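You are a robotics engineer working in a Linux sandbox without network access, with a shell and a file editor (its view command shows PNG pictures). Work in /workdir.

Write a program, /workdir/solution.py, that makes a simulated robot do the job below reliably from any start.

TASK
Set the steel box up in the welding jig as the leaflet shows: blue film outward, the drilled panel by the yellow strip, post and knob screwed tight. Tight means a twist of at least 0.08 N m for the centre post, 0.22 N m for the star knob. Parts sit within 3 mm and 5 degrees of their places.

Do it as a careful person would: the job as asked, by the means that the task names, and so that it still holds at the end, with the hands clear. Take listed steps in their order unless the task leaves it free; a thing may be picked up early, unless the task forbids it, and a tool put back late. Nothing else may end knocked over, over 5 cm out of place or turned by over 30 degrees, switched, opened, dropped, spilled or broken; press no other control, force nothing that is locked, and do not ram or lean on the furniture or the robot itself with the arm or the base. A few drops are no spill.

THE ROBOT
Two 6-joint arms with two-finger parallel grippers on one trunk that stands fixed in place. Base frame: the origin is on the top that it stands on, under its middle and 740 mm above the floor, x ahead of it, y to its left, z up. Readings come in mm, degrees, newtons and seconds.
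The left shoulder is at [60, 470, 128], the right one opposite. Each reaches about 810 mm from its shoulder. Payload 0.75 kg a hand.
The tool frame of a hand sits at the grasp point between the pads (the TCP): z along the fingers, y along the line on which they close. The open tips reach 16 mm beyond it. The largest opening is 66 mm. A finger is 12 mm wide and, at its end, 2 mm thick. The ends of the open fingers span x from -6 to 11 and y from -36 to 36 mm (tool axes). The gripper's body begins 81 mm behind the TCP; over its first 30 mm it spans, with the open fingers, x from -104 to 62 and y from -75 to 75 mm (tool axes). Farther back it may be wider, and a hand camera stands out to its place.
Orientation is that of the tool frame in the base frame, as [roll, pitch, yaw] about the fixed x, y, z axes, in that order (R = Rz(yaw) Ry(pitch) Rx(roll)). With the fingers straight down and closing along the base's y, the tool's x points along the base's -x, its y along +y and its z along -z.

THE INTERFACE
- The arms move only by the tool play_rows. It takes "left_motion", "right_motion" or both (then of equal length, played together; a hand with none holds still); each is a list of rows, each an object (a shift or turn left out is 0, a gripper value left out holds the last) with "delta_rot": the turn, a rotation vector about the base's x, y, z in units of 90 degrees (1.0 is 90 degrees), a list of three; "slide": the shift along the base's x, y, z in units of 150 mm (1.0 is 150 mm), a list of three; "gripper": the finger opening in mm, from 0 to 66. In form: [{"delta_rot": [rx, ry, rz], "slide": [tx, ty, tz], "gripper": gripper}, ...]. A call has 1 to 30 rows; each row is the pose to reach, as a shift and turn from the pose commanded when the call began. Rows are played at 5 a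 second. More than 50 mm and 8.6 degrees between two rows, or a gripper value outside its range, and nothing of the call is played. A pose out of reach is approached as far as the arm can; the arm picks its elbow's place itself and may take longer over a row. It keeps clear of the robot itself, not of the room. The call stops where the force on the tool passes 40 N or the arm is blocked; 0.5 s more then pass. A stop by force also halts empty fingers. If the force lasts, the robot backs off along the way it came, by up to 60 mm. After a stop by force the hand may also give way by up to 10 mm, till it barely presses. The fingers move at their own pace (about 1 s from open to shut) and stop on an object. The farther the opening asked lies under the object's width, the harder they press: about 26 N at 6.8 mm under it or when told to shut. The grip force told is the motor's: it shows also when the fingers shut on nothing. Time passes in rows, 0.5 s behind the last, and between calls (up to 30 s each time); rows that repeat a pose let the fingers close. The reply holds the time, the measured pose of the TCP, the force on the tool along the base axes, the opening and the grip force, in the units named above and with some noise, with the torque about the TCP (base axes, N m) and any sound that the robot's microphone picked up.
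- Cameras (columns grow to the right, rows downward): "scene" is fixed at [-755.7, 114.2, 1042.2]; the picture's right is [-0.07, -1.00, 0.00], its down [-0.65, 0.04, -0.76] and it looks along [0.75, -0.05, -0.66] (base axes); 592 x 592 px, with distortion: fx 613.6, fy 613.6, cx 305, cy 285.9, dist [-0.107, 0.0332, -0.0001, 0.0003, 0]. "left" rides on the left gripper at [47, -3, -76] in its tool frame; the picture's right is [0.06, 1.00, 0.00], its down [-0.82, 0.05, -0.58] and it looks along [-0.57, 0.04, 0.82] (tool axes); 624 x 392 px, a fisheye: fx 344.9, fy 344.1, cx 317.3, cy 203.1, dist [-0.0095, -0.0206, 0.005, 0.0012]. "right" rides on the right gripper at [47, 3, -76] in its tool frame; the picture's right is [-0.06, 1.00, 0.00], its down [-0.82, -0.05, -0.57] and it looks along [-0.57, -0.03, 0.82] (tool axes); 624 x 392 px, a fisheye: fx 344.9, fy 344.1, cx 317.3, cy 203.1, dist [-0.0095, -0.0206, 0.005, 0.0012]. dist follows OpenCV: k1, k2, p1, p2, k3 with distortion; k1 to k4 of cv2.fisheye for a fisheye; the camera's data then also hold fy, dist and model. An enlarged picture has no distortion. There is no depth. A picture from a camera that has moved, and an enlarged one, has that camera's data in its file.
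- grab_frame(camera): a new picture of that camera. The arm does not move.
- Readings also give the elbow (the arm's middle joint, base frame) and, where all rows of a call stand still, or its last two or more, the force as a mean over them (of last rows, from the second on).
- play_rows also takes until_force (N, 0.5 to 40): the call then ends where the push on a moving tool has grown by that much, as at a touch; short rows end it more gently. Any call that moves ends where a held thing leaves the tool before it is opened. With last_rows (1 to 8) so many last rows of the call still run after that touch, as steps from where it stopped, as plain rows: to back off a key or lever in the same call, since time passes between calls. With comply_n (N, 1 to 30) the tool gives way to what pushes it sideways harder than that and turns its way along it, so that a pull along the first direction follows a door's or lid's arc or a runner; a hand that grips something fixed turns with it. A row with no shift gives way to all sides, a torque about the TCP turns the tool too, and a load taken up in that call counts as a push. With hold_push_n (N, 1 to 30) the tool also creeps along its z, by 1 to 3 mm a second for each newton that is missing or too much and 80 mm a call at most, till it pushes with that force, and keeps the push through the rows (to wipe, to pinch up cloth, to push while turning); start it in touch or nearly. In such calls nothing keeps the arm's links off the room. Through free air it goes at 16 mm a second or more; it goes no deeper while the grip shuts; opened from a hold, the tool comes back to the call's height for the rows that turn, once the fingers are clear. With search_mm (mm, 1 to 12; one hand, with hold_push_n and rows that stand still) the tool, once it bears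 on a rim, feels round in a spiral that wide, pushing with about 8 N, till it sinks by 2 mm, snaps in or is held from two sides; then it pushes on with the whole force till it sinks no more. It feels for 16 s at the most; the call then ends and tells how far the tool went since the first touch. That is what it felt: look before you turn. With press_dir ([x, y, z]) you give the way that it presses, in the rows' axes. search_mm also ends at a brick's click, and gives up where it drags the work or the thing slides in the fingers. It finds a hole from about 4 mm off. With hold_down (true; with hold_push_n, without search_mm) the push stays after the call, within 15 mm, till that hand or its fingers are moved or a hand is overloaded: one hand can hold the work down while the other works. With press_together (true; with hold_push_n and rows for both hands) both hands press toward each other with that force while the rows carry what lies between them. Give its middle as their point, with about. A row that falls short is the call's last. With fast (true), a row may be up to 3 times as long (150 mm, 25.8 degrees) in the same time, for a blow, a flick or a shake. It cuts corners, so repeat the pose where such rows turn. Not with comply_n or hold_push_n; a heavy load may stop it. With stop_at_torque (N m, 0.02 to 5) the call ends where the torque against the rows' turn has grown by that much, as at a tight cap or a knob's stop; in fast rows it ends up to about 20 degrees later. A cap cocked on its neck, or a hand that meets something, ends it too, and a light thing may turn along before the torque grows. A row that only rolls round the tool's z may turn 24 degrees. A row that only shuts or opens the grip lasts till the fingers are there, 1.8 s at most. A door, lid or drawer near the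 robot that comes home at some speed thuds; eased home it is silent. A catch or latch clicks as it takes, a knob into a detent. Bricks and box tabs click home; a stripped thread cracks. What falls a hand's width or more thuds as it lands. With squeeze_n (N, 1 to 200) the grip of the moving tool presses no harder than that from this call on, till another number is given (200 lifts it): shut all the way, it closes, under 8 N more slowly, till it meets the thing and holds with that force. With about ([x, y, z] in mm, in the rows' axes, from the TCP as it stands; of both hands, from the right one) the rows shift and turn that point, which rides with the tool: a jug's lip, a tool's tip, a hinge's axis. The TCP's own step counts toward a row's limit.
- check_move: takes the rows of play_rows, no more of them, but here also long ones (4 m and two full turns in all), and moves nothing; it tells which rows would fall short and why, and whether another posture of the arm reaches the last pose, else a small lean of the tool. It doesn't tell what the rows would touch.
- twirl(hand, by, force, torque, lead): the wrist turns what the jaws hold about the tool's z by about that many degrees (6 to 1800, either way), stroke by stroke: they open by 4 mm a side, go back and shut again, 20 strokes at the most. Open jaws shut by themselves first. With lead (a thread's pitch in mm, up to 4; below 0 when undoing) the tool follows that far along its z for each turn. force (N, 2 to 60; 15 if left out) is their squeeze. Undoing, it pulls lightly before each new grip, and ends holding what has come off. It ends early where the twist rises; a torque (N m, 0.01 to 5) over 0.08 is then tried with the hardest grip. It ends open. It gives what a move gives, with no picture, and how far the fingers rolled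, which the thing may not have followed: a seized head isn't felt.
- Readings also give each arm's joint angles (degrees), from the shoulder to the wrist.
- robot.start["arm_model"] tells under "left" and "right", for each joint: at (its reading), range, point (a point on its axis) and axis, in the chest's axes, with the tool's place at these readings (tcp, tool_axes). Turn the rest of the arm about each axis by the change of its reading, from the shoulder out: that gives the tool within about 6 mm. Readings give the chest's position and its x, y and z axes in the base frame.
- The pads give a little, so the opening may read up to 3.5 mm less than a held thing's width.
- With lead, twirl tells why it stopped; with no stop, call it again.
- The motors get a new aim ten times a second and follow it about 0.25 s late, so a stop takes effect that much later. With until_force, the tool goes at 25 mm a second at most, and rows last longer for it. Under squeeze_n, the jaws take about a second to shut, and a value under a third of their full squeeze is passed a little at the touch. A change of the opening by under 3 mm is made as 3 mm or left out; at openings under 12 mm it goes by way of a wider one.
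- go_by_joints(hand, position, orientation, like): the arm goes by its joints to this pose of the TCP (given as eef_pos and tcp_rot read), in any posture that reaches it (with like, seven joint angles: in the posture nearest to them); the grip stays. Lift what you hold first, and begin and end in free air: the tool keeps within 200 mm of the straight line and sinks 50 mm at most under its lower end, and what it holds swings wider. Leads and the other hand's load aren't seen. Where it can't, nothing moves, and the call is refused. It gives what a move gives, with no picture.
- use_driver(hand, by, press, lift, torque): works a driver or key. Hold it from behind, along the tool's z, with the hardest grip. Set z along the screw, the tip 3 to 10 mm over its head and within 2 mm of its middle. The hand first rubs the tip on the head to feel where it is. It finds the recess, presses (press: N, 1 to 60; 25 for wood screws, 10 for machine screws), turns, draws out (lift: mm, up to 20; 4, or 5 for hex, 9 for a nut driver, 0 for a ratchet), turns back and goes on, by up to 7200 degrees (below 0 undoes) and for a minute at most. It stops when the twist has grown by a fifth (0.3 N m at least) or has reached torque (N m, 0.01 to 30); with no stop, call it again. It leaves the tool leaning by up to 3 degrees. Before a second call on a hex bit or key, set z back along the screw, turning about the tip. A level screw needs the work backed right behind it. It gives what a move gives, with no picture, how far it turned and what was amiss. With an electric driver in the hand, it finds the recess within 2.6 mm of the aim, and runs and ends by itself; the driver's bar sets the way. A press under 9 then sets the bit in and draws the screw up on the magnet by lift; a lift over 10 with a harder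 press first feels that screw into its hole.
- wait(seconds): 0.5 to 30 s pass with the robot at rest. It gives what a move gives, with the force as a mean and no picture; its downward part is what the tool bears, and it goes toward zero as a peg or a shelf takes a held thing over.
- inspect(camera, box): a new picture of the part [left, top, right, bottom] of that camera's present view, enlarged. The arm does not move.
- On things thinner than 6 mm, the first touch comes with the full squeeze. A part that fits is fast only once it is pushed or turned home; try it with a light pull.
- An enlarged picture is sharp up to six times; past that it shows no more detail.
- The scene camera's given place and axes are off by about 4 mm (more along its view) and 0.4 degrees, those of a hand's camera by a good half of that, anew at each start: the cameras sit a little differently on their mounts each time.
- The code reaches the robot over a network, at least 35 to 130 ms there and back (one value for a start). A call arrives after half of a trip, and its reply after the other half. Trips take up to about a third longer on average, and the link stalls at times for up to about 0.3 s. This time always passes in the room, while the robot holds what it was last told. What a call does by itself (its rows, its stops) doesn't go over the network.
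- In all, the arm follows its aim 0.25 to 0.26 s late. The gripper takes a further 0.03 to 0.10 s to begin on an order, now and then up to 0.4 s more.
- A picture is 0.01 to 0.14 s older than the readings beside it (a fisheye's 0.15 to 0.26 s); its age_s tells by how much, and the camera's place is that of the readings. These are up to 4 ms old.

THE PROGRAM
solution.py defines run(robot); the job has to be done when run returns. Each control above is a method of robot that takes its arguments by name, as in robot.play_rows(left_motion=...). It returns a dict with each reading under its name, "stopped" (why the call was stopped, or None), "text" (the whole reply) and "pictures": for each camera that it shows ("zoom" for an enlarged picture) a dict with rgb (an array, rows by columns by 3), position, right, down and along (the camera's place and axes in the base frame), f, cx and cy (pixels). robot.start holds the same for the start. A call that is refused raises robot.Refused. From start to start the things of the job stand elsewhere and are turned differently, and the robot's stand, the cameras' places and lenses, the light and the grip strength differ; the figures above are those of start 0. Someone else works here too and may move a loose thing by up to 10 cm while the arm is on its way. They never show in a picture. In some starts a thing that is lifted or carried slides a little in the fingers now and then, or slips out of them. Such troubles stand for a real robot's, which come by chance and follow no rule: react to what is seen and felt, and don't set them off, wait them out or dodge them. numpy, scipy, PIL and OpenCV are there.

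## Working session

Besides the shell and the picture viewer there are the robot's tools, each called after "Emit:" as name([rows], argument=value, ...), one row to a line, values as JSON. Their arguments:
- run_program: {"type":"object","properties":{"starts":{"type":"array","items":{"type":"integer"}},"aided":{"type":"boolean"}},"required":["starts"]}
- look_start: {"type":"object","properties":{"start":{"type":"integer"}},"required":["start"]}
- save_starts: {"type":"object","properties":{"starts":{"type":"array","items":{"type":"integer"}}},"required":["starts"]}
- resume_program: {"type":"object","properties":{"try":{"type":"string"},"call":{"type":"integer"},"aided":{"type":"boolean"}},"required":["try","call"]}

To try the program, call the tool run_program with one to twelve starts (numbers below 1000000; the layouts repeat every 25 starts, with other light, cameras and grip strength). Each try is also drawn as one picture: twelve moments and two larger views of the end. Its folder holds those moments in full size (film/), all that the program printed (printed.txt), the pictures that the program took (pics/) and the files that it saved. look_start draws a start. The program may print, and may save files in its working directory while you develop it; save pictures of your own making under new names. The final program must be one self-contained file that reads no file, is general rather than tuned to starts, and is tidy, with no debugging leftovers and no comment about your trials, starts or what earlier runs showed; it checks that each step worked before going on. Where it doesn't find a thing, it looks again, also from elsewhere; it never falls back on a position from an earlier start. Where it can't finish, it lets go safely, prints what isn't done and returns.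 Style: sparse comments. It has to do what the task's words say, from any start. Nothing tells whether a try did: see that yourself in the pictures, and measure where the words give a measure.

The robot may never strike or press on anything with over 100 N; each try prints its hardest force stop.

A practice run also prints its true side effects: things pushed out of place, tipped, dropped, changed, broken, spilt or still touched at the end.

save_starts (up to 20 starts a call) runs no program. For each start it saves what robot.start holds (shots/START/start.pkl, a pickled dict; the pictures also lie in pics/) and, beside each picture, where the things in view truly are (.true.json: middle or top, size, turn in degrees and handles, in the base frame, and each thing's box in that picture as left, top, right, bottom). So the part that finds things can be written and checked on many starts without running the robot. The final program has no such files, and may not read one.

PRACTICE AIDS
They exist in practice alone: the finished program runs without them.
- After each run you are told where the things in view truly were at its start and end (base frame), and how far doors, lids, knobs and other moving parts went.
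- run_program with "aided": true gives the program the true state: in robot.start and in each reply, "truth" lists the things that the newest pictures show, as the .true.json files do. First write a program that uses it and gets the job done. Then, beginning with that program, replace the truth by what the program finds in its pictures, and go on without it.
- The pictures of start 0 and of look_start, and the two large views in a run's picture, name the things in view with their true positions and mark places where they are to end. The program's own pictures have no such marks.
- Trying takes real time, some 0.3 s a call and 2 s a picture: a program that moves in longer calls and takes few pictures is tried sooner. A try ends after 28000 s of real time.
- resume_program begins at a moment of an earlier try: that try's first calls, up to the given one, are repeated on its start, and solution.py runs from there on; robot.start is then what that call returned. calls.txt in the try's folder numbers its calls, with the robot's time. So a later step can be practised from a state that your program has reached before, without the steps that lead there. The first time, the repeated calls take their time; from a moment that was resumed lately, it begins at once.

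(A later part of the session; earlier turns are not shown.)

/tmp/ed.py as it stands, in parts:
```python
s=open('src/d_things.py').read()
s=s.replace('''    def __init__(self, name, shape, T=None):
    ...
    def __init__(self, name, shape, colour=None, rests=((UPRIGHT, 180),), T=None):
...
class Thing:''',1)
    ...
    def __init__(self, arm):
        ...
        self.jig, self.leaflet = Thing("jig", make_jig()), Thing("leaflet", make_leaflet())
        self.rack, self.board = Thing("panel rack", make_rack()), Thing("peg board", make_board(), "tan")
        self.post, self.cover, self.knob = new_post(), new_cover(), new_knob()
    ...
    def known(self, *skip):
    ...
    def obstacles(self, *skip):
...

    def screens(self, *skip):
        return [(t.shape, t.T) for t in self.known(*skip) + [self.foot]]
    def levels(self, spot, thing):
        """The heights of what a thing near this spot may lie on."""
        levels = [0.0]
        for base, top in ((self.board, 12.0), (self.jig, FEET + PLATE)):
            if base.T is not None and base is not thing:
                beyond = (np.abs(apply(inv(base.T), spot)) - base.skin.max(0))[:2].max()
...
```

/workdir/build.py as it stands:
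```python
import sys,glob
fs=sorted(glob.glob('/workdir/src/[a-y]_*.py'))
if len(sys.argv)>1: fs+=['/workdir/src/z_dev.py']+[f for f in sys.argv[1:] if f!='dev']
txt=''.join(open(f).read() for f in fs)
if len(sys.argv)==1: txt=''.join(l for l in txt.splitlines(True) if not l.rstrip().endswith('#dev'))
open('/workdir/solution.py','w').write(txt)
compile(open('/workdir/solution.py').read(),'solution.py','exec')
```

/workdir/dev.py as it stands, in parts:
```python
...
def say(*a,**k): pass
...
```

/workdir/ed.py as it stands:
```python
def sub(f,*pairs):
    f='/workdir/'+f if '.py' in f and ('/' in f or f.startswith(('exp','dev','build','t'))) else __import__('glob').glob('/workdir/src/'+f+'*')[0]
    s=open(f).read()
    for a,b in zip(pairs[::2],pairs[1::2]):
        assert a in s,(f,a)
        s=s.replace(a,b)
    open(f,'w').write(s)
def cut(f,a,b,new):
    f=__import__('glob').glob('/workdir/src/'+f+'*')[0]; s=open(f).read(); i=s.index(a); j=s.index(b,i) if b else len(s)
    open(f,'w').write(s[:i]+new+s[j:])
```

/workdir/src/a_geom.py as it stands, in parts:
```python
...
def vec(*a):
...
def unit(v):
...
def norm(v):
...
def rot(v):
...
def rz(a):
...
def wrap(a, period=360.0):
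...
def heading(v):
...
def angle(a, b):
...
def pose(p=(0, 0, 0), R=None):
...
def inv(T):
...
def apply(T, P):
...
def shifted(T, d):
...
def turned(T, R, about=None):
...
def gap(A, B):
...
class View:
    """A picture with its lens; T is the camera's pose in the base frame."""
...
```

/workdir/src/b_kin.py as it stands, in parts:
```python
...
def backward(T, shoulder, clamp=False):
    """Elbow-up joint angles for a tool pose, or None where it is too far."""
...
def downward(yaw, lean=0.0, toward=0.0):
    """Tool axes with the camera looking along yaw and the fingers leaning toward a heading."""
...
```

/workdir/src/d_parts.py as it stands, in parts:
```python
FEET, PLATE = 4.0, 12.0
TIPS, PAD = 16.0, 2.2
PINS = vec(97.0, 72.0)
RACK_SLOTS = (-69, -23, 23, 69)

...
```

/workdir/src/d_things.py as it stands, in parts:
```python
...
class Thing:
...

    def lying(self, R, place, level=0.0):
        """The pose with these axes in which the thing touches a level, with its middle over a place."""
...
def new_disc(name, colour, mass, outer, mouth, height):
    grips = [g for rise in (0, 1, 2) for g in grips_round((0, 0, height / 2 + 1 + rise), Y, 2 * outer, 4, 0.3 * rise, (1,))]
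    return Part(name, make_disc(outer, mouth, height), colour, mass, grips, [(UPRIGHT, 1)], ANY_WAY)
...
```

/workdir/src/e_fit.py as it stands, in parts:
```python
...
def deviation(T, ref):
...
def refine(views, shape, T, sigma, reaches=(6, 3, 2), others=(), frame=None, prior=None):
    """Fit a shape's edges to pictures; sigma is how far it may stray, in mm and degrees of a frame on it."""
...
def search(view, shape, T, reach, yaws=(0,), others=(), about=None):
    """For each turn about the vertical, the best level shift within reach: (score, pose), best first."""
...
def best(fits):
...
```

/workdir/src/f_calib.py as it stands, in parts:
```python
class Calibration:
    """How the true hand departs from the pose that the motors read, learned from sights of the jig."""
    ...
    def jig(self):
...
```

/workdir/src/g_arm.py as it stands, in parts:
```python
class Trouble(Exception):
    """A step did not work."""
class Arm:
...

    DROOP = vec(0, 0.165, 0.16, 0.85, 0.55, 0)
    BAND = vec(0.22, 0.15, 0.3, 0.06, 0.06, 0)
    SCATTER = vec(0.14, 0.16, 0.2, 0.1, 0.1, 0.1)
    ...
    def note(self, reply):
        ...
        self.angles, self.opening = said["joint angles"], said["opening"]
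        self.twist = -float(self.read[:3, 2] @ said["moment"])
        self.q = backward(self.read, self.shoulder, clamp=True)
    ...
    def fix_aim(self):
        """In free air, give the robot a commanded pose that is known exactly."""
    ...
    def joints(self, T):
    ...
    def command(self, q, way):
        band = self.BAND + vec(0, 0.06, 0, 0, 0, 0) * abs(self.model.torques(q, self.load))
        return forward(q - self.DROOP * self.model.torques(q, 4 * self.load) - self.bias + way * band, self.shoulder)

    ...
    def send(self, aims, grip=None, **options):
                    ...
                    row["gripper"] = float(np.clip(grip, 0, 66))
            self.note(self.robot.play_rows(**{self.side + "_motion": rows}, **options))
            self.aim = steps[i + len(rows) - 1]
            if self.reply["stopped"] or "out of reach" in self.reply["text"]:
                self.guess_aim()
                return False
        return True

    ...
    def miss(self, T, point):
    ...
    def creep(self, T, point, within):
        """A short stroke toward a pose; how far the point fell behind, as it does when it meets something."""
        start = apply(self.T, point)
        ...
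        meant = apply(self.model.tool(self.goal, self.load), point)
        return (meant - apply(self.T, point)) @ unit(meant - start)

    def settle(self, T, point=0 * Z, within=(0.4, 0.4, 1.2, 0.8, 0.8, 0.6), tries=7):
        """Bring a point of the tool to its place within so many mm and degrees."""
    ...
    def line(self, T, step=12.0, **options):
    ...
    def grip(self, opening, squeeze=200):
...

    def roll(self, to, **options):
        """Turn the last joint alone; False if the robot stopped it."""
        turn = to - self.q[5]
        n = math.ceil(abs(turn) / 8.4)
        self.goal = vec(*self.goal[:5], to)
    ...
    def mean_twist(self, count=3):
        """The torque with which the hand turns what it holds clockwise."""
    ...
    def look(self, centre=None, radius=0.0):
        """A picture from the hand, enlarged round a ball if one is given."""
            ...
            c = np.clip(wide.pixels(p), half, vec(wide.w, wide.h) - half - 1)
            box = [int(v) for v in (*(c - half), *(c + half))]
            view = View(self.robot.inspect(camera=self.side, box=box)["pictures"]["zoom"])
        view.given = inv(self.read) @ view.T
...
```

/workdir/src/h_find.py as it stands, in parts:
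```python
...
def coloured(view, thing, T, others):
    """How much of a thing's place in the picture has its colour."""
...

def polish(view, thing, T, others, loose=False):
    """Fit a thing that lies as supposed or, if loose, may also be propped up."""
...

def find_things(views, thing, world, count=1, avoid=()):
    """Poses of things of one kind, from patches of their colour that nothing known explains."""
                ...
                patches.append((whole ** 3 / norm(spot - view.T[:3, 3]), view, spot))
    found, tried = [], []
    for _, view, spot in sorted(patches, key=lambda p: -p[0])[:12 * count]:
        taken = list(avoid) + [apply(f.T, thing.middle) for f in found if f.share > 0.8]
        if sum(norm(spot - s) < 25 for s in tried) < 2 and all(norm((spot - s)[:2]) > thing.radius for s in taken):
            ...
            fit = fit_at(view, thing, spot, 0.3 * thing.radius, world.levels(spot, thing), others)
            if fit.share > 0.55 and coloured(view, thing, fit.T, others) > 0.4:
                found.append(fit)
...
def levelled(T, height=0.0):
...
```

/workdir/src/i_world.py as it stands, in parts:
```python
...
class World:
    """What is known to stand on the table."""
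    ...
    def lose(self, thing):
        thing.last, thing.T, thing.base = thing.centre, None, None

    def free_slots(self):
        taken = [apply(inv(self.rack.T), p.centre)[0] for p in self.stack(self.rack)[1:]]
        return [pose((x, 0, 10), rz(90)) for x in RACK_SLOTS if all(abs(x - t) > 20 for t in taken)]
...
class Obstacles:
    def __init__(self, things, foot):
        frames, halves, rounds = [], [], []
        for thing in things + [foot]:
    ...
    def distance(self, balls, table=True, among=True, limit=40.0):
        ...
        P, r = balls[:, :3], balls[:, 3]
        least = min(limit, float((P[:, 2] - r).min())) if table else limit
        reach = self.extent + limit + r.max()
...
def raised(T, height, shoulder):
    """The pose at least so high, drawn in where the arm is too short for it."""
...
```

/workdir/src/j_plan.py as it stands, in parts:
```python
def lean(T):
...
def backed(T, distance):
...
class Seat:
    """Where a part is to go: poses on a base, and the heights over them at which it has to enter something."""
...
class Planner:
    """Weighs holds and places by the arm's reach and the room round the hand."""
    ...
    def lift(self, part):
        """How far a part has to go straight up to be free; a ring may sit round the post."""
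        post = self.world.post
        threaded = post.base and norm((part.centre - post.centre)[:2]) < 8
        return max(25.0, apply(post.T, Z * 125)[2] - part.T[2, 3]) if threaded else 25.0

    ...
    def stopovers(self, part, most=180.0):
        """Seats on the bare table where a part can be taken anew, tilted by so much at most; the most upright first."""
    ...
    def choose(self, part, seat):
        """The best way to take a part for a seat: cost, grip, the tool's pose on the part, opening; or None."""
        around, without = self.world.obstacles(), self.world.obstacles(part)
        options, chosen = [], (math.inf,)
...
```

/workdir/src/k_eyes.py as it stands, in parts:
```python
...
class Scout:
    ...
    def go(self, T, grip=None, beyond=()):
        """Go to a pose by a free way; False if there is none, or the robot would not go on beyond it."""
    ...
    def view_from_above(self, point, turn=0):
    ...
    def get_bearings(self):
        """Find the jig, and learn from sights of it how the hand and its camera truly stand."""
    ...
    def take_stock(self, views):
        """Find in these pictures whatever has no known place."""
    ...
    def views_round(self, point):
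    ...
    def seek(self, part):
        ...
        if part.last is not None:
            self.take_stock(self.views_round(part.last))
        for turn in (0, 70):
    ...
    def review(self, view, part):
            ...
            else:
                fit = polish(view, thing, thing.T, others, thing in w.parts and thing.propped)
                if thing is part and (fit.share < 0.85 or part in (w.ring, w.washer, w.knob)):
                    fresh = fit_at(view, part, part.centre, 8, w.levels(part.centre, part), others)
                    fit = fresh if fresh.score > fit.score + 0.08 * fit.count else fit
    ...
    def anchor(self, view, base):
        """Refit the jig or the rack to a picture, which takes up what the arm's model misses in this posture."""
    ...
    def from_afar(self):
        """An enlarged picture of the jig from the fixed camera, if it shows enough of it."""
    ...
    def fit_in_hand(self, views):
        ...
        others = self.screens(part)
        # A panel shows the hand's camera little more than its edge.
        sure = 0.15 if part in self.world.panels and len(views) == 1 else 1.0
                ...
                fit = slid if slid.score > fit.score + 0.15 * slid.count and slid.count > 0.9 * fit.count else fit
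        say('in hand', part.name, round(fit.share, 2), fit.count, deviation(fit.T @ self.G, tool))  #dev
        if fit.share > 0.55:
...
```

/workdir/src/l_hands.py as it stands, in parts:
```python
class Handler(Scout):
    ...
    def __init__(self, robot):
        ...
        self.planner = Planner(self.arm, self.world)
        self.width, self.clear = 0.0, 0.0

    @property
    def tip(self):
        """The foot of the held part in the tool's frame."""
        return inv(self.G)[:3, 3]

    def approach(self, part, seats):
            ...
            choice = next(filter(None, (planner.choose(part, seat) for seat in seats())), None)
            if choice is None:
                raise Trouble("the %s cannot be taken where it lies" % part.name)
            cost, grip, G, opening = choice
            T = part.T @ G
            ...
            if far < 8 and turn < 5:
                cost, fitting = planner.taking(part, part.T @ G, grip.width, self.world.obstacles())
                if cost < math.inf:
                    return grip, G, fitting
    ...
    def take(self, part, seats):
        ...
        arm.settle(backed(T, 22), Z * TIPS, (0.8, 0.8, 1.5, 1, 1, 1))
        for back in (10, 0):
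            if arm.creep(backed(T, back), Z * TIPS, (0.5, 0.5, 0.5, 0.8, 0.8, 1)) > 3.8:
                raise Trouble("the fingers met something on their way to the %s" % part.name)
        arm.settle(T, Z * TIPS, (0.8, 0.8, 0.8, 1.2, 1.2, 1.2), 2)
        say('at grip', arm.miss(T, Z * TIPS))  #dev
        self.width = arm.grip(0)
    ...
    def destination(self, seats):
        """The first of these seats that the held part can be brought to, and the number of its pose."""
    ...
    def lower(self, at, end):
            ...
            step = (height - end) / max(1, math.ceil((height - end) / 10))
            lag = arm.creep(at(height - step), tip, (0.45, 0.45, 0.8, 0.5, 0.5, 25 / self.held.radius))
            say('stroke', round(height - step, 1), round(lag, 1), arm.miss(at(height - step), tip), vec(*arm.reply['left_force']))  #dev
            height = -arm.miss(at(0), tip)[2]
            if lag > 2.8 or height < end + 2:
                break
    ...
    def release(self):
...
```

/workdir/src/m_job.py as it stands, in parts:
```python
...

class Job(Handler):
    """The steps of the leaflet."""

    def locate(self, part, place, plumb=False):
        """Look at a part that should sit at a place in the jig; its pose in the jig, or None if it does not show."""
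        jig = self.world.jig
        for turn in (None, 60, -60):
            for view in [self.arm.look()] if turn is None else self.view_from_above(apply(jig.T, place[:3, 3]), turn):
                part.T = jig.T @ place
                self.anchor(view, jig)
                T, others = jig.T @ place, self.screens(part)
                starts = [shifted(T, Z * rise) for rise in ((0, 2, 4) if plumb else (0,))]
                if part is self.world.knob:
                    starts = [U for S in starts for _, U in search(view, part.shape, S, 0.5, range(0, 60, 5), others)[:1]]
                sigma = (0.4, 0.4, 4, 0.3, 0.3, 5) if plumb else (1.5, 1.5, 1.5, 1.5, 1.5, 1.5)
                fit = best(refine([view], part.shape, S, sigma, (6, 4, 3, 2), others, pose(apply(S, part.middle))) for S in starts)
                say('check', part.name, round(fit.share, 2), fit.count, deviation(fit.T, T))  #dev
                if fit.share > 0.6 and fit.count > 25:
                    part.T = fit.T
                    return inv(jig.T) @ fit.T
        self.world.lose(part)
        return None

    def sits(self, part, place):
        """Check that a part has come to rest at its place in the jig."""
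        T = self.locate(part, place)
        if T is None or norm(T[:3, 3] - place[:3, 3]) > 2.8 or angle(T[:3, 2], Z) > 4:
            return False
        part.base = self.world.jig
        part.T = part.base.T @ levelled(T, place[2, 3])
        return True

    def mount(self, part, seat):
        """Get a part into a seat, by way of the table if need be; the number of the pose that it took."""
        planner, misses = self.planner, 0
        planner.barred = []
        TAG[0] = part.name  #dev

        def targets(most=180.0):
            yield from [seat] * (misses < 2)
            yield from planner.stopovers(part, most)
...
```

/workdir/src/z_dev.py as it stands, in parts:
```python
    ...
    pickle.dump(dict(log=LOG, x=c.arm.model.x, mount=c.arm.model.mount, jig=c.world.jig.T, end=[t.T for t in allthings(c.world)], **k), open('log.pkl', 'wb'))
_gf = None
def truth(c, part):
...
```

```bash
cd /workdir && for s in 0 2 9; do grep -E "rolled False|proof|opened|stiction|TIGHT|check centre" runs/026_start$s/say.txt | cut -c1-220; echo; done; ls runs/026_start0; cat runs/026_start0/calls.txt | head -5; python3 tab.py 2>/dev/null | head -5 | cut -c1-250
```

```text
114 v22 check centre post 0.85 329 [0.5 0.5 0.6 -0.0 0.0 0.0]
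208 v22 rolled False 26.89 -0.18 14.80 [-0.3 -0.4 1.3 -0.3 -0.3 -0.0] [([315.0, 251.0, 74.0], 126.0, 0)]
211 v22 proof 0.10 False 28.47 -0.13 -0.08 14.80 [-0.4 -0.3 1.3 -0.2 -0.3 -0.1] [([315.0, 251.0, 74.0], 125.0, 0)]
213 v22 proof 0.10 False 29.12 -0.19 -0.15 14.80 [-0.4 -0.3 1.3 -0.3 -0.2 0.1] [([315.0, 251.0, 74.0], 124.0, 0)]
217 v22 proof 0.14 False 35.09 -0.10 -0.11 14.80 [-0.4 -0.4 1.3 -0.4 -0.2 0.2] [([315.0, 251.0, 74.0], 120.0, 0)]
224 v22 proof 0.18 True 53.61 0.25 0.25 14.80 [-0.6 -0.7 1.2 -0.5 -0.1 0.3] [([315.0, 251.0, 74.0], 120.0, 0)]
230 v22 proof 0.25 True 73.54 0.15 0.14 14.80 [-1.0 -1.1 1.4 -0.4 -0.0 0.1] [([315.0, 251.0, 74.0], 120.0, 0)]
231 v22 opened [([315.0, 251.0, 74.0], 120.0, 0)]
236 v22 stiction 0.04 0.03
242 v22 stiction -0.01 -0.03
244 v23 check centre post 0.83 310 [-0.4 -0.4 0.4 -0.3 -0.1 0.0]
244 v23 TIGHT centre post

147 v25 check centre post 0.94 84 [0.1 -0.1 1.4 0.1 0.1 -0.0]
237 v25 rolled False 38.44 -0.16 14.80 [-0.2 -0.3 0.7 -0.2 -0.1 0.0] [([315.0, 251.0, 74.0], -155.0, 0)]
239 v25 proof 0.10 False 39.51 -0.14 -0.09 14.80 [-0.1 -0.4 0.7 -0.2 -0.1 0.0] [([315.0, 251.0, 74.0], -155.0, 0)]
241 v25 proof 0.10 False 40.18 -0.13 -0.13 14.80 [-0.1 -0.5 0.7 -0.4 -0.2 0.1] [([315.0, 251.0, 74.0], -156.0, 0)]
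246 v25 proof 0.14 False 49.59 -0.04 -0.02 14.80 [-0.3 -0.7 0.7 -0.4 -0.1 0.2] [([315.0, 251.0, 74.0], -163.0, 0)]
254 v25 proof 0.18 True 68.62 0.12 0.17 14.80 [-1.1 -1.0 0.7 -0.4 0.0 0.2] [([315.0, 251.0, 74.0], -163.0, 0)]
261 v25 proof 0.25 True 88.66 0.17 0.20 14.40 [-2.9 -2.9 0.8 -0.5 0.1 -0.2] [([315.0, 251.0, 74.0], -163.0, 0)]
262 v25 opened [([315.0, 251.0, 74.0], -163.0, 0)]
268 v25 stiction 0.01 0.02
273 v25 stiction -0.01 -0.02
276 v26 check centre post 0.93 360 [-0.2 -0.1 0.9 -0.1 -0.3 -0.0]
276 v26 TIGHT centre post

121 v22 check centre post 0.99 92 [0.1 0.2 2.1 -0.1 -0.3 0.0]
215 v22 rolled False 38.20 -0.07 14.90 [-0.2 -0.7 0.2 -0.1 -0.0 -0.0] [([315.0, 251.0, 74.0], 91.0, 0)]
223 v22 proof 0.10 True 57.40 0.18 0.10 14.90 [-0.3 -0.6 0.2 0.0 0.0 -0.1] [([315.0, 251.0, 74.0], 91.0, 0)]
230 v22 proof 0.10 True 77.31 0.14 0.10 14.90 [-0.6 -0.6 0.1 0.0 0.2 0.0] [([315.0, 251.0, 74.0], 91.0, 0)]
237 v22 proof 0.14 True 97.06 0.10 0.12 14.90 [-0.7 -0.3 0.1 0.0 0.3 0.1] [([315.0, 251.0, 74.0], 90.0, 0)]
244 v22 proof 0.18 True 117.02 0.12 0.13 14.90 [-1.4 -0.3 0.3 0.1 0.4 0.1] [([315.0, 251.0, 74.0], 90.0, 0)]
250 v22 proof 0.25 True 136.52 0.18 0.14 14.90 [-1.0 -0.0 0.0 0.1 0.4 0.1] [([315.0, 251.0, 74.0], 90.0, 0)]
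252 v22 opened [([315.0, 251.0, 74.0], 90.0, 0)]
257 v22 stiction 0.04 0.05
263 v22 stiction -0.03 -0.03
266 v23 check centre post 0.87 338 [-0.4 0.2 1.1 -0.3 -0.1 -0.0]
266 v23 TIGHT centre post

calls.txt
film
film.png
log.pkl
pics
printed.txt
say.txt
solution.py
1 1.0 s go_by_joints
2 1.0 s grab_frame
3 2.5 s play_rows
4 2.5 s grab_frame
5 2.9 s check_move
== 0 L [307.6, 321.9, 300.6] [179.5, -1.0, -180.0] R [394.9, -469.3, 201.8] cam [-755.7  114.2 1042.2] 613.6 (592, 592, 3) [60.0, 470.0, -48.0] [-0.1, 0.0, 128.0]
   centre  584,421,70 y-106; drilled 454,492,45 y-62; leaflet 601,101,133 y-137; long si 495,513,45 y-62; panel r 434,481,14 y-152; peg boa 563,349,12 y-106; purge r 659,492,7 y42; short s 373,449,45 y-62; short s 413,470,45 y-62; slotted 92,115,14 y
== 1 L [320.4, 493.7, 283.1] [179.9, -1.0, -180.0] R [395.2, -469.9, 202.4] cam [-375.8  172.2  944.6] 597.2 (592, 592, 3) [60.0, 470.0, -48.0] [-0.0, 0.1, 127.9]
   centre  696,479,70 y-139; drilled 518,503,45 y-38; long si 547,539,45 y-38; panel r 504,484,14 y-128; peg boa 639,430,12 y-139; purge r 668,338,7 y56; short s 462,430,45 y-38; short s 490,466,45 y-38; slotted 86,54,14 y-88; slotted 187,156,14 y118
== 2 L [304.0, 395.4, 260.8] [179.6, -1.0, 180.0] R [394.9, -470.2, 202.2] cam [-532.3  144.7  761.3] 459.3 (592, 592, 3) [60.0, 470.0, -48.0] [-0.1, 0.0, 128.2]
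```

```bash
cd /workdir && for s in 0 2 9; do grep -E "centred|rolled" runs/026_start$s/say.txt | cut -c1-200; echo; done; cat runs/026_start9/printed.txt | tail -12 | cut -c1-300
```

```text
121 v22 centred [-0.1 -0.4 -0.2 -0.3 -0.2 0.4] [([315.0, 251.0, 78.0], 120.0, 0)]
134 v22 rolled True 149.92 0.07 14.80 [0.3 -0.1 0.6 -0.3 -0.3 0.1] True
144 v22 centred [0.1 0.3 0.2 -0.2 -0.2 0.5] 1
155 v22 rolled True 149.95 0.07 14.80 [-0.3 0.1 1.2 -0.1 -0.1 0.0] True
169 v22 centred [-0.0 -0.2 0.6 -0.3 -0.2 -0.0] 2
182 v22 rolled True 149.80 0.10 14.80 [0.3 -0.0 1.6 -0.3 -0.3 0.1] True
200 v22 centred [-0.3 0.6 0.7 -0.1 -0.2 -0.2] 3
208 v22 rolled False 26.89 -0.18 14.80 [-0.3 -0.4 1.3 -0.3 -0.3 -0.0] [([315.0, 251.0, 74.0], 126.0, 0)]

156 v25 centred [-0.2 0.4 0.0 -0.1 -0.2 0.2] [([315.0, 251.0, 78.0], -160.0, 0)]
170 v25 rolled True 149.78 0.06 14.40 [-0.2 0.3 1.0 -0.1 -0.2 -0.0] True
181 v25 centred [-0.2 0.3 -0.1 -0.2 -0.2 0.7] 1
193 v25 rolled True 149.30 0.09 14.80 [0.3 0.3 1.0 -0.3 -0.3 0.1] True
203 v25 centred [0.3 -0.0 0.3 -0.3 -0.3 0.2] 2
216 v25 rolled True 149.54 0.03 14.80 [-0.1 0.6 1.1 -0.2 -0.2 0.1] True
226 v25 centred [-0.1 0.2 0.2 -0.2 -0.4 0.7] 3
237 v25 rolled False 38.44 -0.16 14.80 [-0.2 -0.3 0.7 -0.2 -0.1 0.0] [([315.0, 251.0, 74.0], -155.0, 0)]

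128 v22 centred [-0.0 -0.1 -0.1 -0.3 -0.1 -0.2] [([315.0, 251.0, 78.0], 87.0, 0)]
143 v22 rolled True 149.42 0.04 14.90 [-0.1 -0.1 1.0 -0.3 0.1 0.3] True
156 v22 centred [-0.3 -0.0 0.8 -0.1 -0.0 -0.0] 1
172 v22 rolled True 149.99 0.04 14.90 [-0.1 -0.1 1.7 -0.1 -0.1 -0.0] True
183 v22 centred [0.2 0.1 1.0 -0.1 -0.1 0.2] 2
196 v22 rolled True 149.74 0.09 14.90 [0.2 -0.1 1.8 -0.1 -0.1 0.0] True
206 v22 centred [-0.1 -0.3 -0.0 -0.1 -0.0 0.7] 3
215 v22 rolled False 38.20 -0.07 14.90 [-0.2 -0.7 0.2 -0.1 -0.0 -0.0] [([315.0, 251.0, 74.0], 91.0, 0)]

607 v65 MOUNTED drilled panel
659 v73 MOUNTED long panel
714 v81 MOUNTED short panel
758 v89 MOUNTED short panel
831 v96 MOUNTED cover
837 v97 TROUBLE the washer cannot be taken where it lies
847 v97 TROUBLE the washer cannot be taken where it lies
857 v97 TROUBLE the washer cannot be taken where it lies
866 v97 TROUBLE the washer cannot be taken where it lies
874 v97 TROUBLE the washer cannot be taken where it lies
882 v97 TROUBLE the washer cannot be taken where it lies
Not finished: the washer cannot be brought to its place
```

```bash
cd /workdir && cp -r src backups/04 && cat > /tmp/p1.py <<'EOF'
import sys; sys.path.insert(0,'/workdir')
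from ed import *
# arm
sub('g_arm','DROOP = vec(0, 0.165, 0.16, 0.85, 0.55, 0)','DROOP = vec(0, 0.16, 0.16, 0.75, 0.5, 0)',
 'BAND = vec(0.22, 0.15, 0.3, 0.06, 0.06, 0)','BAND = vec(0.27, 0.19, 0.45, 0.08, 0.08, 0)',
 'vec(0, 0.06, 0, 0, 0, 0) * abs','vec(0, 0.075, 0, 0, 0, 0) * abs','4 * self.load','1.4 * self.load',
 '''        self.twist = -float''','''        self.force = said["force"] + Z * 9.81 * self.load
        self.twist = -float''',
 '"""A short stroke toward a pose; how far the point fell behind, as it does when it meets something."""','"""A short stroke toward a pose; False if something holds the point back."""',
 '''        return (meant - apply(self.T, point)) @ unit(meant - start)
''','''        way = unit(meant - start)
        say('creep', (meant - apply(self.T, point)) @ way, -self.force @ way, self.miss(T, point))  #dev
        return (meant - apply(self.T, point)) @ way < 2.8 or -self.force @ way < 6.5
''')
sub('d_things','for rise in (0, 1, 2) for g','for rise in range(4) for g',
'''    def lying(self''','''    def lowest(self, T):
        return float(apply(T, self.skin)[:, 2].min())

    def lying(self''')
# world
sub('i_world','''    def screens(self''','''    def surroundings(self, part):
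        """Everything, with the table at the height at which a part is seen to lie on it."""
        low = part.lowest(part.T)
        return Obstacles(self.known(), self.foot, low * (abs(low) < 2.5))

    def screens(self''',
'''    def __init__(self, things, foot):
        frames''','''    def __init__(self, things, foot, table=0.0):
        self.table = table
        frames''',
'float((P[:, 2] - r).min())) if table','float((P[:, 2] - r).min()) - self.table) if table',
'''        for base, top in ((self.board, 12.0), (self.jig, FEET + PLATE)):
            if base.T is not None and base is not thing:''','''        bases = [(self.board, 12.0), (self.jig, FEET + PLATE)] + [(self.cover, FEET + PLATE + 77.2)] * bool(self.cover.base)
        for base, top in bases:
            if base.T is not None and base is not thing:''')
sub('j_plan','around, without = self.world.obstacles(), ','around, without = self.world.surroundings(part), ',
'''        threaded = post.base and norm((part.centre - post.centre)[:2]) < 8
        return max(25.0, apply(post.T, Z * 125)[2] - part.T[2, 3]) if threaded else 25.0''',
'''        aside = norm((part.centre - self.world.jig.centre)[:2])
        if part in self.world.panels and aside < 110:
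            return 85.0
        return max(25.0, apply(post.T, Z * 125)[2] - part.T[2, 3]) if post.base and aside < 8 else 25.0''',
'"""How far a part has to go straight up to be free; a ring may sit round the post."""','"""How far a part has to go straight up to be free of the others."""')
# finding
cut('h_find','def polish(','def find_things(','''def polish(view, thing, T, others, sigma=(8, 8, 1.5, 0.4, 0.4, 9)):
    """Fit a thing that lies about as supposed."""
    scale = view.f[0] / norm(T[:3, 3] - view.T[:3, 3])
    reaches = (12, 8, 5, 3, 2) if scale > 2.5 else (6, 4, 3, 2) if scale > 1.2 else (3, 3, 2)
    return refine([view], thing.shape, T, sigma, reaches, others, pose(apply(T, thing.middle)))


def polish_propped(view, thing, T, others, levels):
    """Fit a thing that may be tilted. One picture tells its distance badly, so it is tried on the nearest level too."""
    fit = polish(view, thing, T, others, (8, 8, 5, 9, 9, 9))
    resting = fit
    for _ in range(2):
        ray, low = apply(resting.T, thing.middle) - view.T[:3, 3], thing.lowest(resting.T)
        drop = min((level - low for level in levels), key=abs)
        resting = polish(view, thing, shifted(resting.T, ray * drop / min(ray[2], -1)), others, (8, 8, 0.2, 4, 4, 4))
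    return resting if resting.score > fit.score - 0.12 * fit.count else fit


def fit_at(view, thing, spot, reach, levels, others):
    """The best fit of a thing that lies in any of its ways near the line of sight to a spot."""
    eye = view.T[:3, 3]
    fits = []
    for R, period in thing.rests:
        tries = []
        for level in levels:
            height = apply(thing.lying(R, spot, level), thing.middle)[2]
            centre = eye + (spot - eye) * (height - eye[2]) / (spot[2] - eye[2])
            yaws = np.arange(0, period, min(12, 280 / thing.radius))
            tries += search(view, thing.shape, thing.lying(R, centre, level), reach, yaws, others, centre)[:2]
        fits += [polish(view, thing, T, others) for _, T in tries]
        if best(fits).share > 0.88 and len(fits) <= 2 * len(levels) and thing.radius > 30:
            break
    fit = best(fits)
    if 0.3 < fit.share < 0.88 and isinstance(thing, Part):
        for start in sorted(fits, key=lambda f: -f.score)[:2]:
            centre = apply(start.T, thing.middle)
            for tilt in [0 * Z] + [rz(a) @ X * 330 / thing.radius for a in range(0, 360, 60)]:
                T = shifted(turned(start.T, rot(tilt), centre), unit(eye - centre) * 4)
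                propped = polish_propped(view, thing, T, others, levels)
                if propped.score > fit.score + 0.15 * fit.count:
                    fits.append(propped)
    return best(fits)


''')
sub('h_find','def find_things(views, thing, world, count=1, avoid=()):','def find_things(views, thing, world, count=1):',
'''    found, tried = [], []
''','''    found, tried = [], []
    twins = [t.centre for t in world.known(thing) if t.name == thing.name]
''','taken = list(avoid) + [apply','taken = [apply',
'''            if fit.share > 0.55 and coloured(view, thing, fit.T, others) > 0.4:''',
'''            new = all(norm(apply(fit.T, thing.middle) - centre) > 0.5 * thing.radius for centre in twins)
            if new and fit.share > 0.55 and coloured(view, thing, fit.T, others) > 0.4:''')
sub('k_eyes','''                fit = polish(view, thing, thing.T, others, thing in w.parts and thing.propped)
''','''                levels = w.levels(thing.centre, thing)
                if thing in w.parts and thing.propped:
                    fit = polish_propped(view, thing, thing.T, others, levels)
                else:
                    fit = polish(view, thing, thing.T, others)
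''','8, w.levels(part.centre, part), others)','8, levels, others)')
cut('k_eyes','        # A panel shows the hand','        say(\'in hand','''
        def fitted(x, z, turn, reaches, freedom=1.0):
            T = tool @ pose((x, 0, z + 8), rot(Y * turn)) @ pose(Z * -8) @ inv(self.G)
            return refine(views, part.shape, T, (3 * freedom, 0.6, 3 * freedom, 1.5, 4 * freedom, 1.5), reaches, others, tool)

        # A panel shows the hand's camera little more than its edge, too little to tell a slide by.
        edge_on = part in self.world.panels and len(views) == 1
        fit = fitted(0, 0, 0, (5, 4, 3, 2), 0.06 if len(views) == 1 else 1.0)
        for tries in (((0, 0, 0),), itertools.product((0, -4, 4), (0, 5), (0, -7, 7, -18, 18))):
            if fit.share < 0.88 and not edge_on:
                slid = best(fitted(*t, (16, 11, 7, 4, 3, 2)) for t in tries)
                fit = slid if slid.score > fit.score + 0.15 * slid.count and slid.count > 0.9 * fit.count else fit
''')
sub('l_hands','self.world.obstacles())\n                if cost','self.world.surroundings(part))\n                if cost',
'''        for back in (10, 0):
            if arm.creep(backed(T, back), Z * TIPS, (0.5, 0.5, 0.5, 0.8, 0.8, 1)) > 3.8:
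                raise Trouble("the fingers met something on their way to the %s" % part.name)
        arm.settle(T, Z * TIPS, (0.8, 0.8, 0.8, 1.2, 1.2, 1.2), 2)
''','''        free = all(arm.creep(backed(T, back), Z * TIPS, (0.5, 0.5, 0.5, 0.8, 0.8, 1)) for back in (10, 0))
        if free:
            arm.settle(T, Z * TIPS, (0.8, 0.8, 0.8, 1.2, 1.2, 1.2), 3)
        if norm(arm.miss(T, Z * TIPS)[:3]) > 3.2:
            raise Trouble("the fingers met something on their way to the %s" % part.name)
''',
'''            lag = arm.creep(at(height - step), tip, (0.45, 0.45, 0.8, 0.5, 0.5, 25 / self.held.radius))
            say('stroke', round(height - step, 1), round(lag, 1), arm.miss(at(height - step), tip), vec(*arm.reply['left_force']))  #dev
''','''            free = arm.creep(at(height - step), tip, (0.45, 0.45, 0.8, 0.5, 0.5, 25 / self.held.radius))
''','if lag > 2.8 or height','if not free or height')
EOF
python3 /tmp/p1.py && cat t16.py | head -50
```

```text
from dev import *
def truth(s):
    out={}
    for f in glob.glob(f'shots/{s}/pics/*.true.json'):
        d=json.load(open(f)); 
        if isinstance(d,dict): d=[v for v in d.values() if isinstance(v,list) and v and isinstance(v[0],dict)][0]
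        for t in d: out[(t['name'],tuple(t['centre']))]=t
    return list(out.values())
if __name__=='__main__':
  for s in range(20):
    tr=truth(s); o=f'{s:2d}'
    for n in ('top cover','slotted block','centre post','purge ring','thrust washer','star knob'):
        o+=' |'+n.split()[-1][:2]
        for t in sorted((t for t in tr if t['name']==n),key=lambda t:heading(vec(*t['centre'])-(60,470,0)))[:2]:
            p=vec(*t['centre'])-(60,470,0); o+=' %d@%d'%(norm(p[:2]),heading(p))
    print(o)
```

```bash
cd /workdir && cat > /tmp/p2.py <<'EOF'
import sys; sys.path.insert(0,'/workdir')
from ed import *
cut('m_job','class Job(',None,'''class Job(Handler):
    """The steps of the leaflet."""

    def locate(self, part, place):
        """Look at a part that should sit at a place in the jig; its pose in the jig, or None if it does not show."""
        w = self.world
        for turn in (None, 60, -60):
            for view in [self.arm.look()] if turn is None else self.view_from_above(apply(w.jig.T, place[:3, 3]), turn):
                part.T, part.base = w.jig.T @ place, None
                self.anchor(view, w.jig)
                views = [view] + (self.from_afar() if part.radius > 60 else [])
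                T, others = w.jig.T @ place, self.screens(part)
                if part is w.knob:
                    T = max(search(view, part.shape, T, 0.5, range(0, 60, 5), others), key=lambda f: f[0], default=(0, T))[1]

                def fitted(rise, sigma):
                    start = shifted(T, Z * rise)
                    return refine(views, part.shape, start, sigma, (6, 4, 3, 2), others, pose(apply(start, part.middle)))

                fit = fitted(0, (0.4, 0.4, 0.3, 0.2, 0.2, 5 if part is w.knob else 0.4))
                loose = best(fitted(rise, (1.5, 1.5, 3, 1.5, 1.5, 3)) for rise in (0, 4, -3))
                say('check', part.name, fit.share, fit.count, deviation(fit.T, T), 'loose', loose.share, loose.count, deviation(loose.T, T))  #dev
                fit = loose if loose.score > fit.score + 0.15 * loose.count else fit
                if fit.share > 0.6 and fit.count > 25:
                    part.T = fit.T
                    return inv(w.jig.T) @ fit.T
        w.lose(part)
        return None

    def seated(self, part, seat):
        """The pose of a seat in which a part is seen to have come to rest, or None."""
        jig = self.world.jig
        near = inv(jig.T) @ (part.last if part.T is None else part.T)
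        place = min(seat.poses, key=lambda P: sum(gap(P, near)))
        if norm((place - near)[:2, 3]) > 12:
            return None
        T = self.locate(part, place)
        if T is None or norm(apply(T, part.middle) - apply(place, part.middle)) > 2.8 or angle(T[:3, 2], Z) > 4:
            say('TROUBLE not in place', part.name, loud=True)  #dev
            return None
        part.T, part.base = jig.T @ levelled(T, place[2, 3]), jig
        return place

    def convey(self, part, seat):
        """Bring a part to its seat or, if it cannot get there as it lies, to a place where it can be taken anew."""
        def targets(most=180.0):
            yield from [seat] * (self.misses < 2)
            yield from self.planner.stopovers(part, most)

        if not self.held:
            self.misses = 0
            self.take(part, lambda: targets(angle(part.T[:3, 2], Z) + 10))
        target, k = self.destination(targets())
        self.insert(target, k)
        self.release()
        part.base = None if target is seat else target.base

    def mount(self, parts, seat):
        """Get like parts into the poses of a seat."""
        waiting = list(parts)
        self.planner.barred = []
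        TAG[0] = parts[0].name  #dev
        for _ in range(7 + 3 * len(parts)):
            part = waiting[0]
            try:
                self.convey(part, seat)
            except Trouble as mishap:
                say('TROUBLE', mishap, loud=True)  #dev
                self.misses += 1
                self.recover()
                if self.held:
                    continue
                waiting.append(waiting.pop(0))
            if part.T is None and part.last is None:
                continue
            place = self.seated(part, seat)
            if place is not None:
                say('MOUNTED', part.name)  #dev
                waiting.remove(part)
                seat.poses = [P for P in seat.poses if P is not place]
            if not waiting:
                return
        raise Trouble("the %s cannot be brought to its place" % waiting[0].name)

    def wrench(self, enough):
        """Turn on in small steps till the wrist bears enough torque or the fingers have slipped; the most that it bore."""
        arm, most = self.arm, 0.0
        for _ in range(9):
            arm.roll(arm.rolled + 4)
            twist = arm.mean_twist(2)
            say('wrench', arm.q[5], arm.rolled, twist, arm.opening, truth(self, self.TT))  #dev
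            most = max(most, twist)
            if most > enough:
                break
        return most

    def screw(self, part, level, hold, width, torque):
        """Turn a part down its thread, till the wrist bears more than a torque and the part sits on its level."""
        arm, jig = self.arm, self.world.jig
        axis = vec(*-arm.model.x[24:26], 0)
        TAG[0] = 'screw'; self.TT = part  #dev

        def over(rise, roll):
            T = pose(apply(jig.T, Z * (level + hold + rise)), downward(0))
            return T @ pose(R=rz(roll - arm.joints(T)[5])) @ pose(-axis)

        # The fingers meet the knob between its lobes.
        roll = -168 + (heading(over(0, -168)[:3, 1]) - heading(part.T[:3, 1])) % 60
        if not self.go(over(50, roll), min(66, width + 24), [over(0, roll)]):
            raise Trouble("there is no way to the %s" % part.name)
        arm.settle(over(25, roll), axis, (0.8, 0.8, 1.5, 1, 1, 2))
        turns, tight = 0.0, False
        while turns < 7 and not tight:
            arm.settle(over(0, roll), axis, (0.45, 0.45, 1, 0.6, 0.6, 3))
            say('centred', arm.miss(over(0, roll), axis), truth(self, part))  #dev
            if arm.grip(0) < width / 2:
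                raise Trouble("the %s is not on its thread" % part.name)
            free = arm.roll(130, stop_at_torque=0.06 + 0.3 * torque)
            say('rolled', free, arm.q[5], arm.twist, arm.opening, arm.miss(over(0, arm.q[5]), axis), truth(self, part))  #dev
            if not free or turns + (arm.q[5] - roll) / 360 > THREAD:
                tight = self.wrench(torque + 0.14) > torque + 0.02 and turns + (arm.q[5] - roll) / 360 > THREAD - 0.05
            turns += max(0.1, (arm.q[5] - roll) / 360)
            arm.grip(min(66, width + 14))
            say('opened', turns, tight, truth(self, part))  #dev
            if not tight:
                roll = -168 + (arm.q[5] + 168) % 60
                arm.roll(roll)
        arm.line(over(50, arm.q[5]), 9)
        arm.fix_aim()
        T = self.locate(part, pose(Z * level))
        if T is None or T[2, 3] > level + 2.2:
            raise Trouble("the %s does not go down its thread" % part.name)
        part.T, part.base = jig.T @ levelled(T, level), jig
        if not tight:
            print("The %s is down, but the fingers slip before it feels tight." % part.name)

    def assemble(self):
        w = self.world
        jig = w.jig
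        TAG[0] = 'calib'  #dev
        self.get_bearings()
        self.take_stock(self.views)
        say('lost', [p.name for p in w.parts if p.T is None])  #dev
        self.mount([w.post], Seat(jig, spun(PLATE + 4), (7,)))
        self.screw(w.post, PLATE, 60, 16, 0.08)
        self.mount([w.ring], Seat(jig, spun(PLATE), (117, 72)))
        blocks = sorted(w.blocks, key=lambda b: 999 if b.T is None else heading(b.centre - self.arm.shoulder))
        self.mount(blocks, Seat(jig, [block_pose(side) for side in range(4)], (16,)))
        self.mount([w.drilled], Seat(jig, [panel_pose(2)], (23,)))
        self.mount([w.plain], Seat(jig, [panel_pose(0)], (23,)))
        self.mount(w.short, Seat(jig, [panel_pose(1), panel_pose(3)], (23,), hover=92, bulge=3.5))
        self.mount([w.cover], Seat(jig, spun(PLATE + 69, 180), (42, 6)))
        self.mount([w.washer], Seat(jig, spun(PLATE + 99), (18,)))
        self.mount([w.knob], Seat(jig, spun(PLATE + 113), (4,), plumb=True))
        self.screw(w.knob, PLATE + 109, 29, 40, 0.22)


def run(robot):
    job = Job(robot)
    try:
        job.assemble()
        say('DONE', loud=True)  #dev
    except Trouble as trouble:
        print("Not finished:", trouble)
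    except Exception: traceback.print_exc(file=sys.stdout)  #dev
    job.withdraw()
    dump()  #dev
''')
sub('d_parts','RACK_SLOTS =','THREAD = 3.0\nRACK_SLOTS =')
sub('i_world','thing.last, thing.T, thing.base = thing.centre, None, None','thing.last, thing.T, thing.base = thing.T, None, None')
sub('k_eyes','self.views_round(part.last)','self.views_round(part.last[:3, 3])',
'''        box = [int(v) for v in (*(c - half), *(c + half))]
        view = View(self.robot.inspect(camera="scene"''','''        c = np.clip(c, half, vec(self.scene.w, self.scene.h) - half - 1)
        box = [int(v) for v in (*(c - half), *(c + half))]
        view = View(self.robot.inspect(camera="scene"''')
sub('l_hands','self.width, self.clear = 0.0, 0.0','self.width, self.clear, self.misses = 0.0, 0.0, 0',
'''            if choice is None:
                raise''','''            if choice is None:
                self.world.lose(part)
                raise''')
open('/workdir/src/l_hands.py','a').write('''
    def withdraw(self):
        """Put down whatever is still held, and take the hand up and clear."""
        arm = self.arm
        with contextlib.suppress(Trouble):
            if self.held:
                self.insert(*self.destination(self.planner.stopovers(self.held)))
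                self.release()
        with contextlib.suppress(Trouble):
            if self.held:
                arm.line(shifted(arm.T, -Z * self.held.lowest(arm.T @ inv(self.G))), 5, until_force=8)
        arm.grip(66 if arm.T[2, 3] > 160 else max(arm.opening, self.width + 10))
        with contextlib.suppress(Trouble):
            arm.line(raised(arm.T, 260, arm.shoulder))
''')
sub('g_arm','''            self.note(self.robot.play_rows(**{self.side + "_motion": rows}, **options))
''','''            try:
                self.note(self.robot.play_rows(**{self.side + "_motion": rows}, **options))
            except self.robot.Refused as refusal:
                say('REFUSED', refusal, loud=True)  #dev
                return False
''',
'''        turn = to - self.q[5]
''','''        turn = to - self.rolled
''','''    def roll(self''','''    @property
    def rolled(self):
        return backward(self.aim, self.shoulder, clamp=True)[5]

    def roll(self''')
s=open('src/z_dev.py').read()
s=s[:s.index('_gf = None')]+'''SEEN = []
def _watch(r):
    c = CELL[0]
    for t in r.get('truth', []):
        p = vec(*t['centre']); key = t['name']
        if c and c.held and norm(p - apply(c.arm.T @ inv(c.G), c.held.middle)) < 30 and key.split()[-1] == c.held.name.split()[-1]:
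            if TAG[0] != 'screw': TRUTH.append('held %s %s y%.0f t%.0f' % (key, _fmt(p), t['yaw'], t['tilt']))
            continue
        same = [s for s in SEEN if s[0] == key]
        if not any(norm(s[1] - p) < 1.5 and abs(wrap(s[2] - t['yaw'])) < 2 and abs(s[3] - t['tilt']) < 2 for s in same):
            SEEN[:] = [s for s in SEEN if not (s[0] == key and norm(s[1] - p) < 15)] + [(key, p, t['yaw'], t['tilt'])]
            if TAG[0] not in ('calib', ''): _out.write('   TRUTH %s %s y%.0f t%.0f\\n' % (key, _fmt(p), t['yaw'], t['tilt']))
    return r
class Spy:
    def __init__(s, robot): s.r = robot
    def __getattr__(s, k):
        a = getattr(s.r, k)
        return (lambda **kw: _watch(a(**kw))) if k in ('grab_frame', 'inspect') else a
_run = run
def run(robot):
    _watch(robot.start); t0 = time.time(); _run(Spy(robot)); print('real %.0f s, sim %.0f s' % (time.time() - t0, NOW[0]))
def truth(c, part):
    r = c.robot.r.grab_frame(camera='left') if 'truth' in c.robot.start else {}
    return str([(t['centre'], t['yaw'], t['tilt']) for t in r.get('truth', []) if t['name'].split()[-1] == part.name.split()[-1]])
'''
open('src/z_dev.py','w').write(s)
EOF
python3 /tmp/p2.py && python3 build.py dev && cat > t34.py <<'EOF'
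from t16 import *
import time
class A:
    shoulder=vec(60,470,128); model=Calibration(shoulder)
for s in range(20):
    tr=truth(s); w=World(A); P=Planner(A,w); o='%2d'%s
    def get(n): return [t for t in tr if t['name']==n]
    def put(th,t,dy=0,R=None):
        R=rz(t['yaw']+dy)@(np.eye(3) if R is None else R); th.T=pose(vec(*t['centre'])-R@th.middle,R)
    j=get('welding jig') or [t for t in tr if 'jig' in t['name']]
    w.jig.T=pose((*j[0]['centre'][:2],4),rz(j[0]['yaw']))
    for th,n in ((w.rack,'panel rack'),(w.board,'peg board'),(w.washer,'thrust washer'),(w.knob,'star knob'),(w.ring,'purge ring')):
        if get(n): put(th,get(n)[0])
    t=get('leaflet')[0]; w.leaflet.T=pose((*t['centre'][:2],0),rz(t['yaw']))
    for th,seat in ((w.ring,Seat(w.jig,spun(PLATE),(117,72))),(w.washer,Seat(w.jig,spun(PLATE+99),(18,)))):
        if th.T is None: o+=' ?'; continue
        c=P.choose(th,seat); o+=' | %s r%d '%(th.name,norm((th.centre-A.shoulder)[:2]))+('NONE' if c is None else 'cost %.1f lean %d'%(c[0],lean(th.T@c[2])))
        th.T=None
    print(o)
EOF
python3 t34.py
```

```text
Traceback (most recent call last):
  File "/workdir/t34.py", line 11, in <module>
    w.jig.T=pose((*j[0]['centre'][:2],4),rz(j[0]['yaw']))
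                   ~^^^
IndexError: list index out of range
```

```bash
cd /workdir && python3 -c "
from t16 import *
print(sorted(set(t['name'] for s in range(20) for t in truth(s))))" && sed -i "s/^    j=get.*/    j=[dict(centre=(315,251),yaw=-135)]/" t34.py && python3 t34.py
```

```text
['centre post', 'drilled side panel', 'leaflet', 'long side panel', 'panel rack', 'peg board', 'purge ring', 'short side panel', 'slotted block', 'star knob', 'thrust washer', 'top cover']
 0 | purge ring r599 cost 2.3 lean 7 | washer r728 cost 6.3 lean 45Traceback (most recent call last):
  File "/workdir/t34.py", line 14, in <module>
    t=get('leaflet')[0]; w.leaflet.T=pose((*t['centre'][:2],0),rz(t['yaw']))
      ~~~~~~~~~~~~~~^^^
IndexError: list index out of range
```

```bash
cd /workdir && sed -i "s/^    t=get('leaflet')\[0\]; w.leaflet/    for t in get('leaflet')[:1]: w.leaflet/" t34.py && python3 t34.py
```

```text
 0 | purge ring r599 cost 2.3 lean 7 | washer r728 cost 6.3 lean 45
 1 | purge ring r622 cost 2.6 lean 15 | washer r677 cost 3.9 lean 30
 2 | purge ring r564 NONE | washer r646 cost 3.2 lean 22
 3 | purge ring r563 cost 2.0 lean 0 | washer r504 cost 2.0 lean 0
 4 | purge ring r519 cost 1.9 lean 0 | washer r669 cost 3.6 lean 22
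 5 | purge ring r462 NONE | washer r615 cost 2.7 lean 15
 6 | purge ring r678 cost 3.8 lean 30 | washer r437 cost 2.0 lean 0
 7 | purge ring r411 cost 1.9 lean 0 | washer r626 cost 2.7 lean 15
 8 | purge ring r503 cost 1.9 lean 0 | washer r578 cost 2.3 lean 7
 9 | purge ring r515 cost 1.9 lean 0 | washer r694 cost 4.2 lean 30
10 | purge ring r664 cost 3.3 lean 22 | washer r481 cost 2.0 lean 0
11 | purge ring r696 cost 4.2 lean 30 | washer r722 cost 5.6 lean 45
12 | purge ring r435 cost 1.9 lean 0 | washer r368 cost 2.0 lean 0
13 | purge ring r615 cost 2.6 lean 15 | washer r525 cost 2.0 lean 0
14 | purge ring r489 cost 1.9 lean 0 | washer r332 cost 2.0 lean 0
15 | purge ring r683 cost 7.3 lean 52 | washer r504 cost 2.0 lean 0
16 | purge ring r494 cost 1.4 lean 0 | washer r668 cost 3.7 lean 22
17 | purge ring r634 cost 2.8 lean 15 | washer r759 cost 7.1 lean 52
18 | purge ring r630 cost 2.2 lean 15 | washer r578 cost 2.3 lean 7
19 | purge ring r476 cost 1.9 lean 0 | washer r659 cost 3.3 lean 22
```

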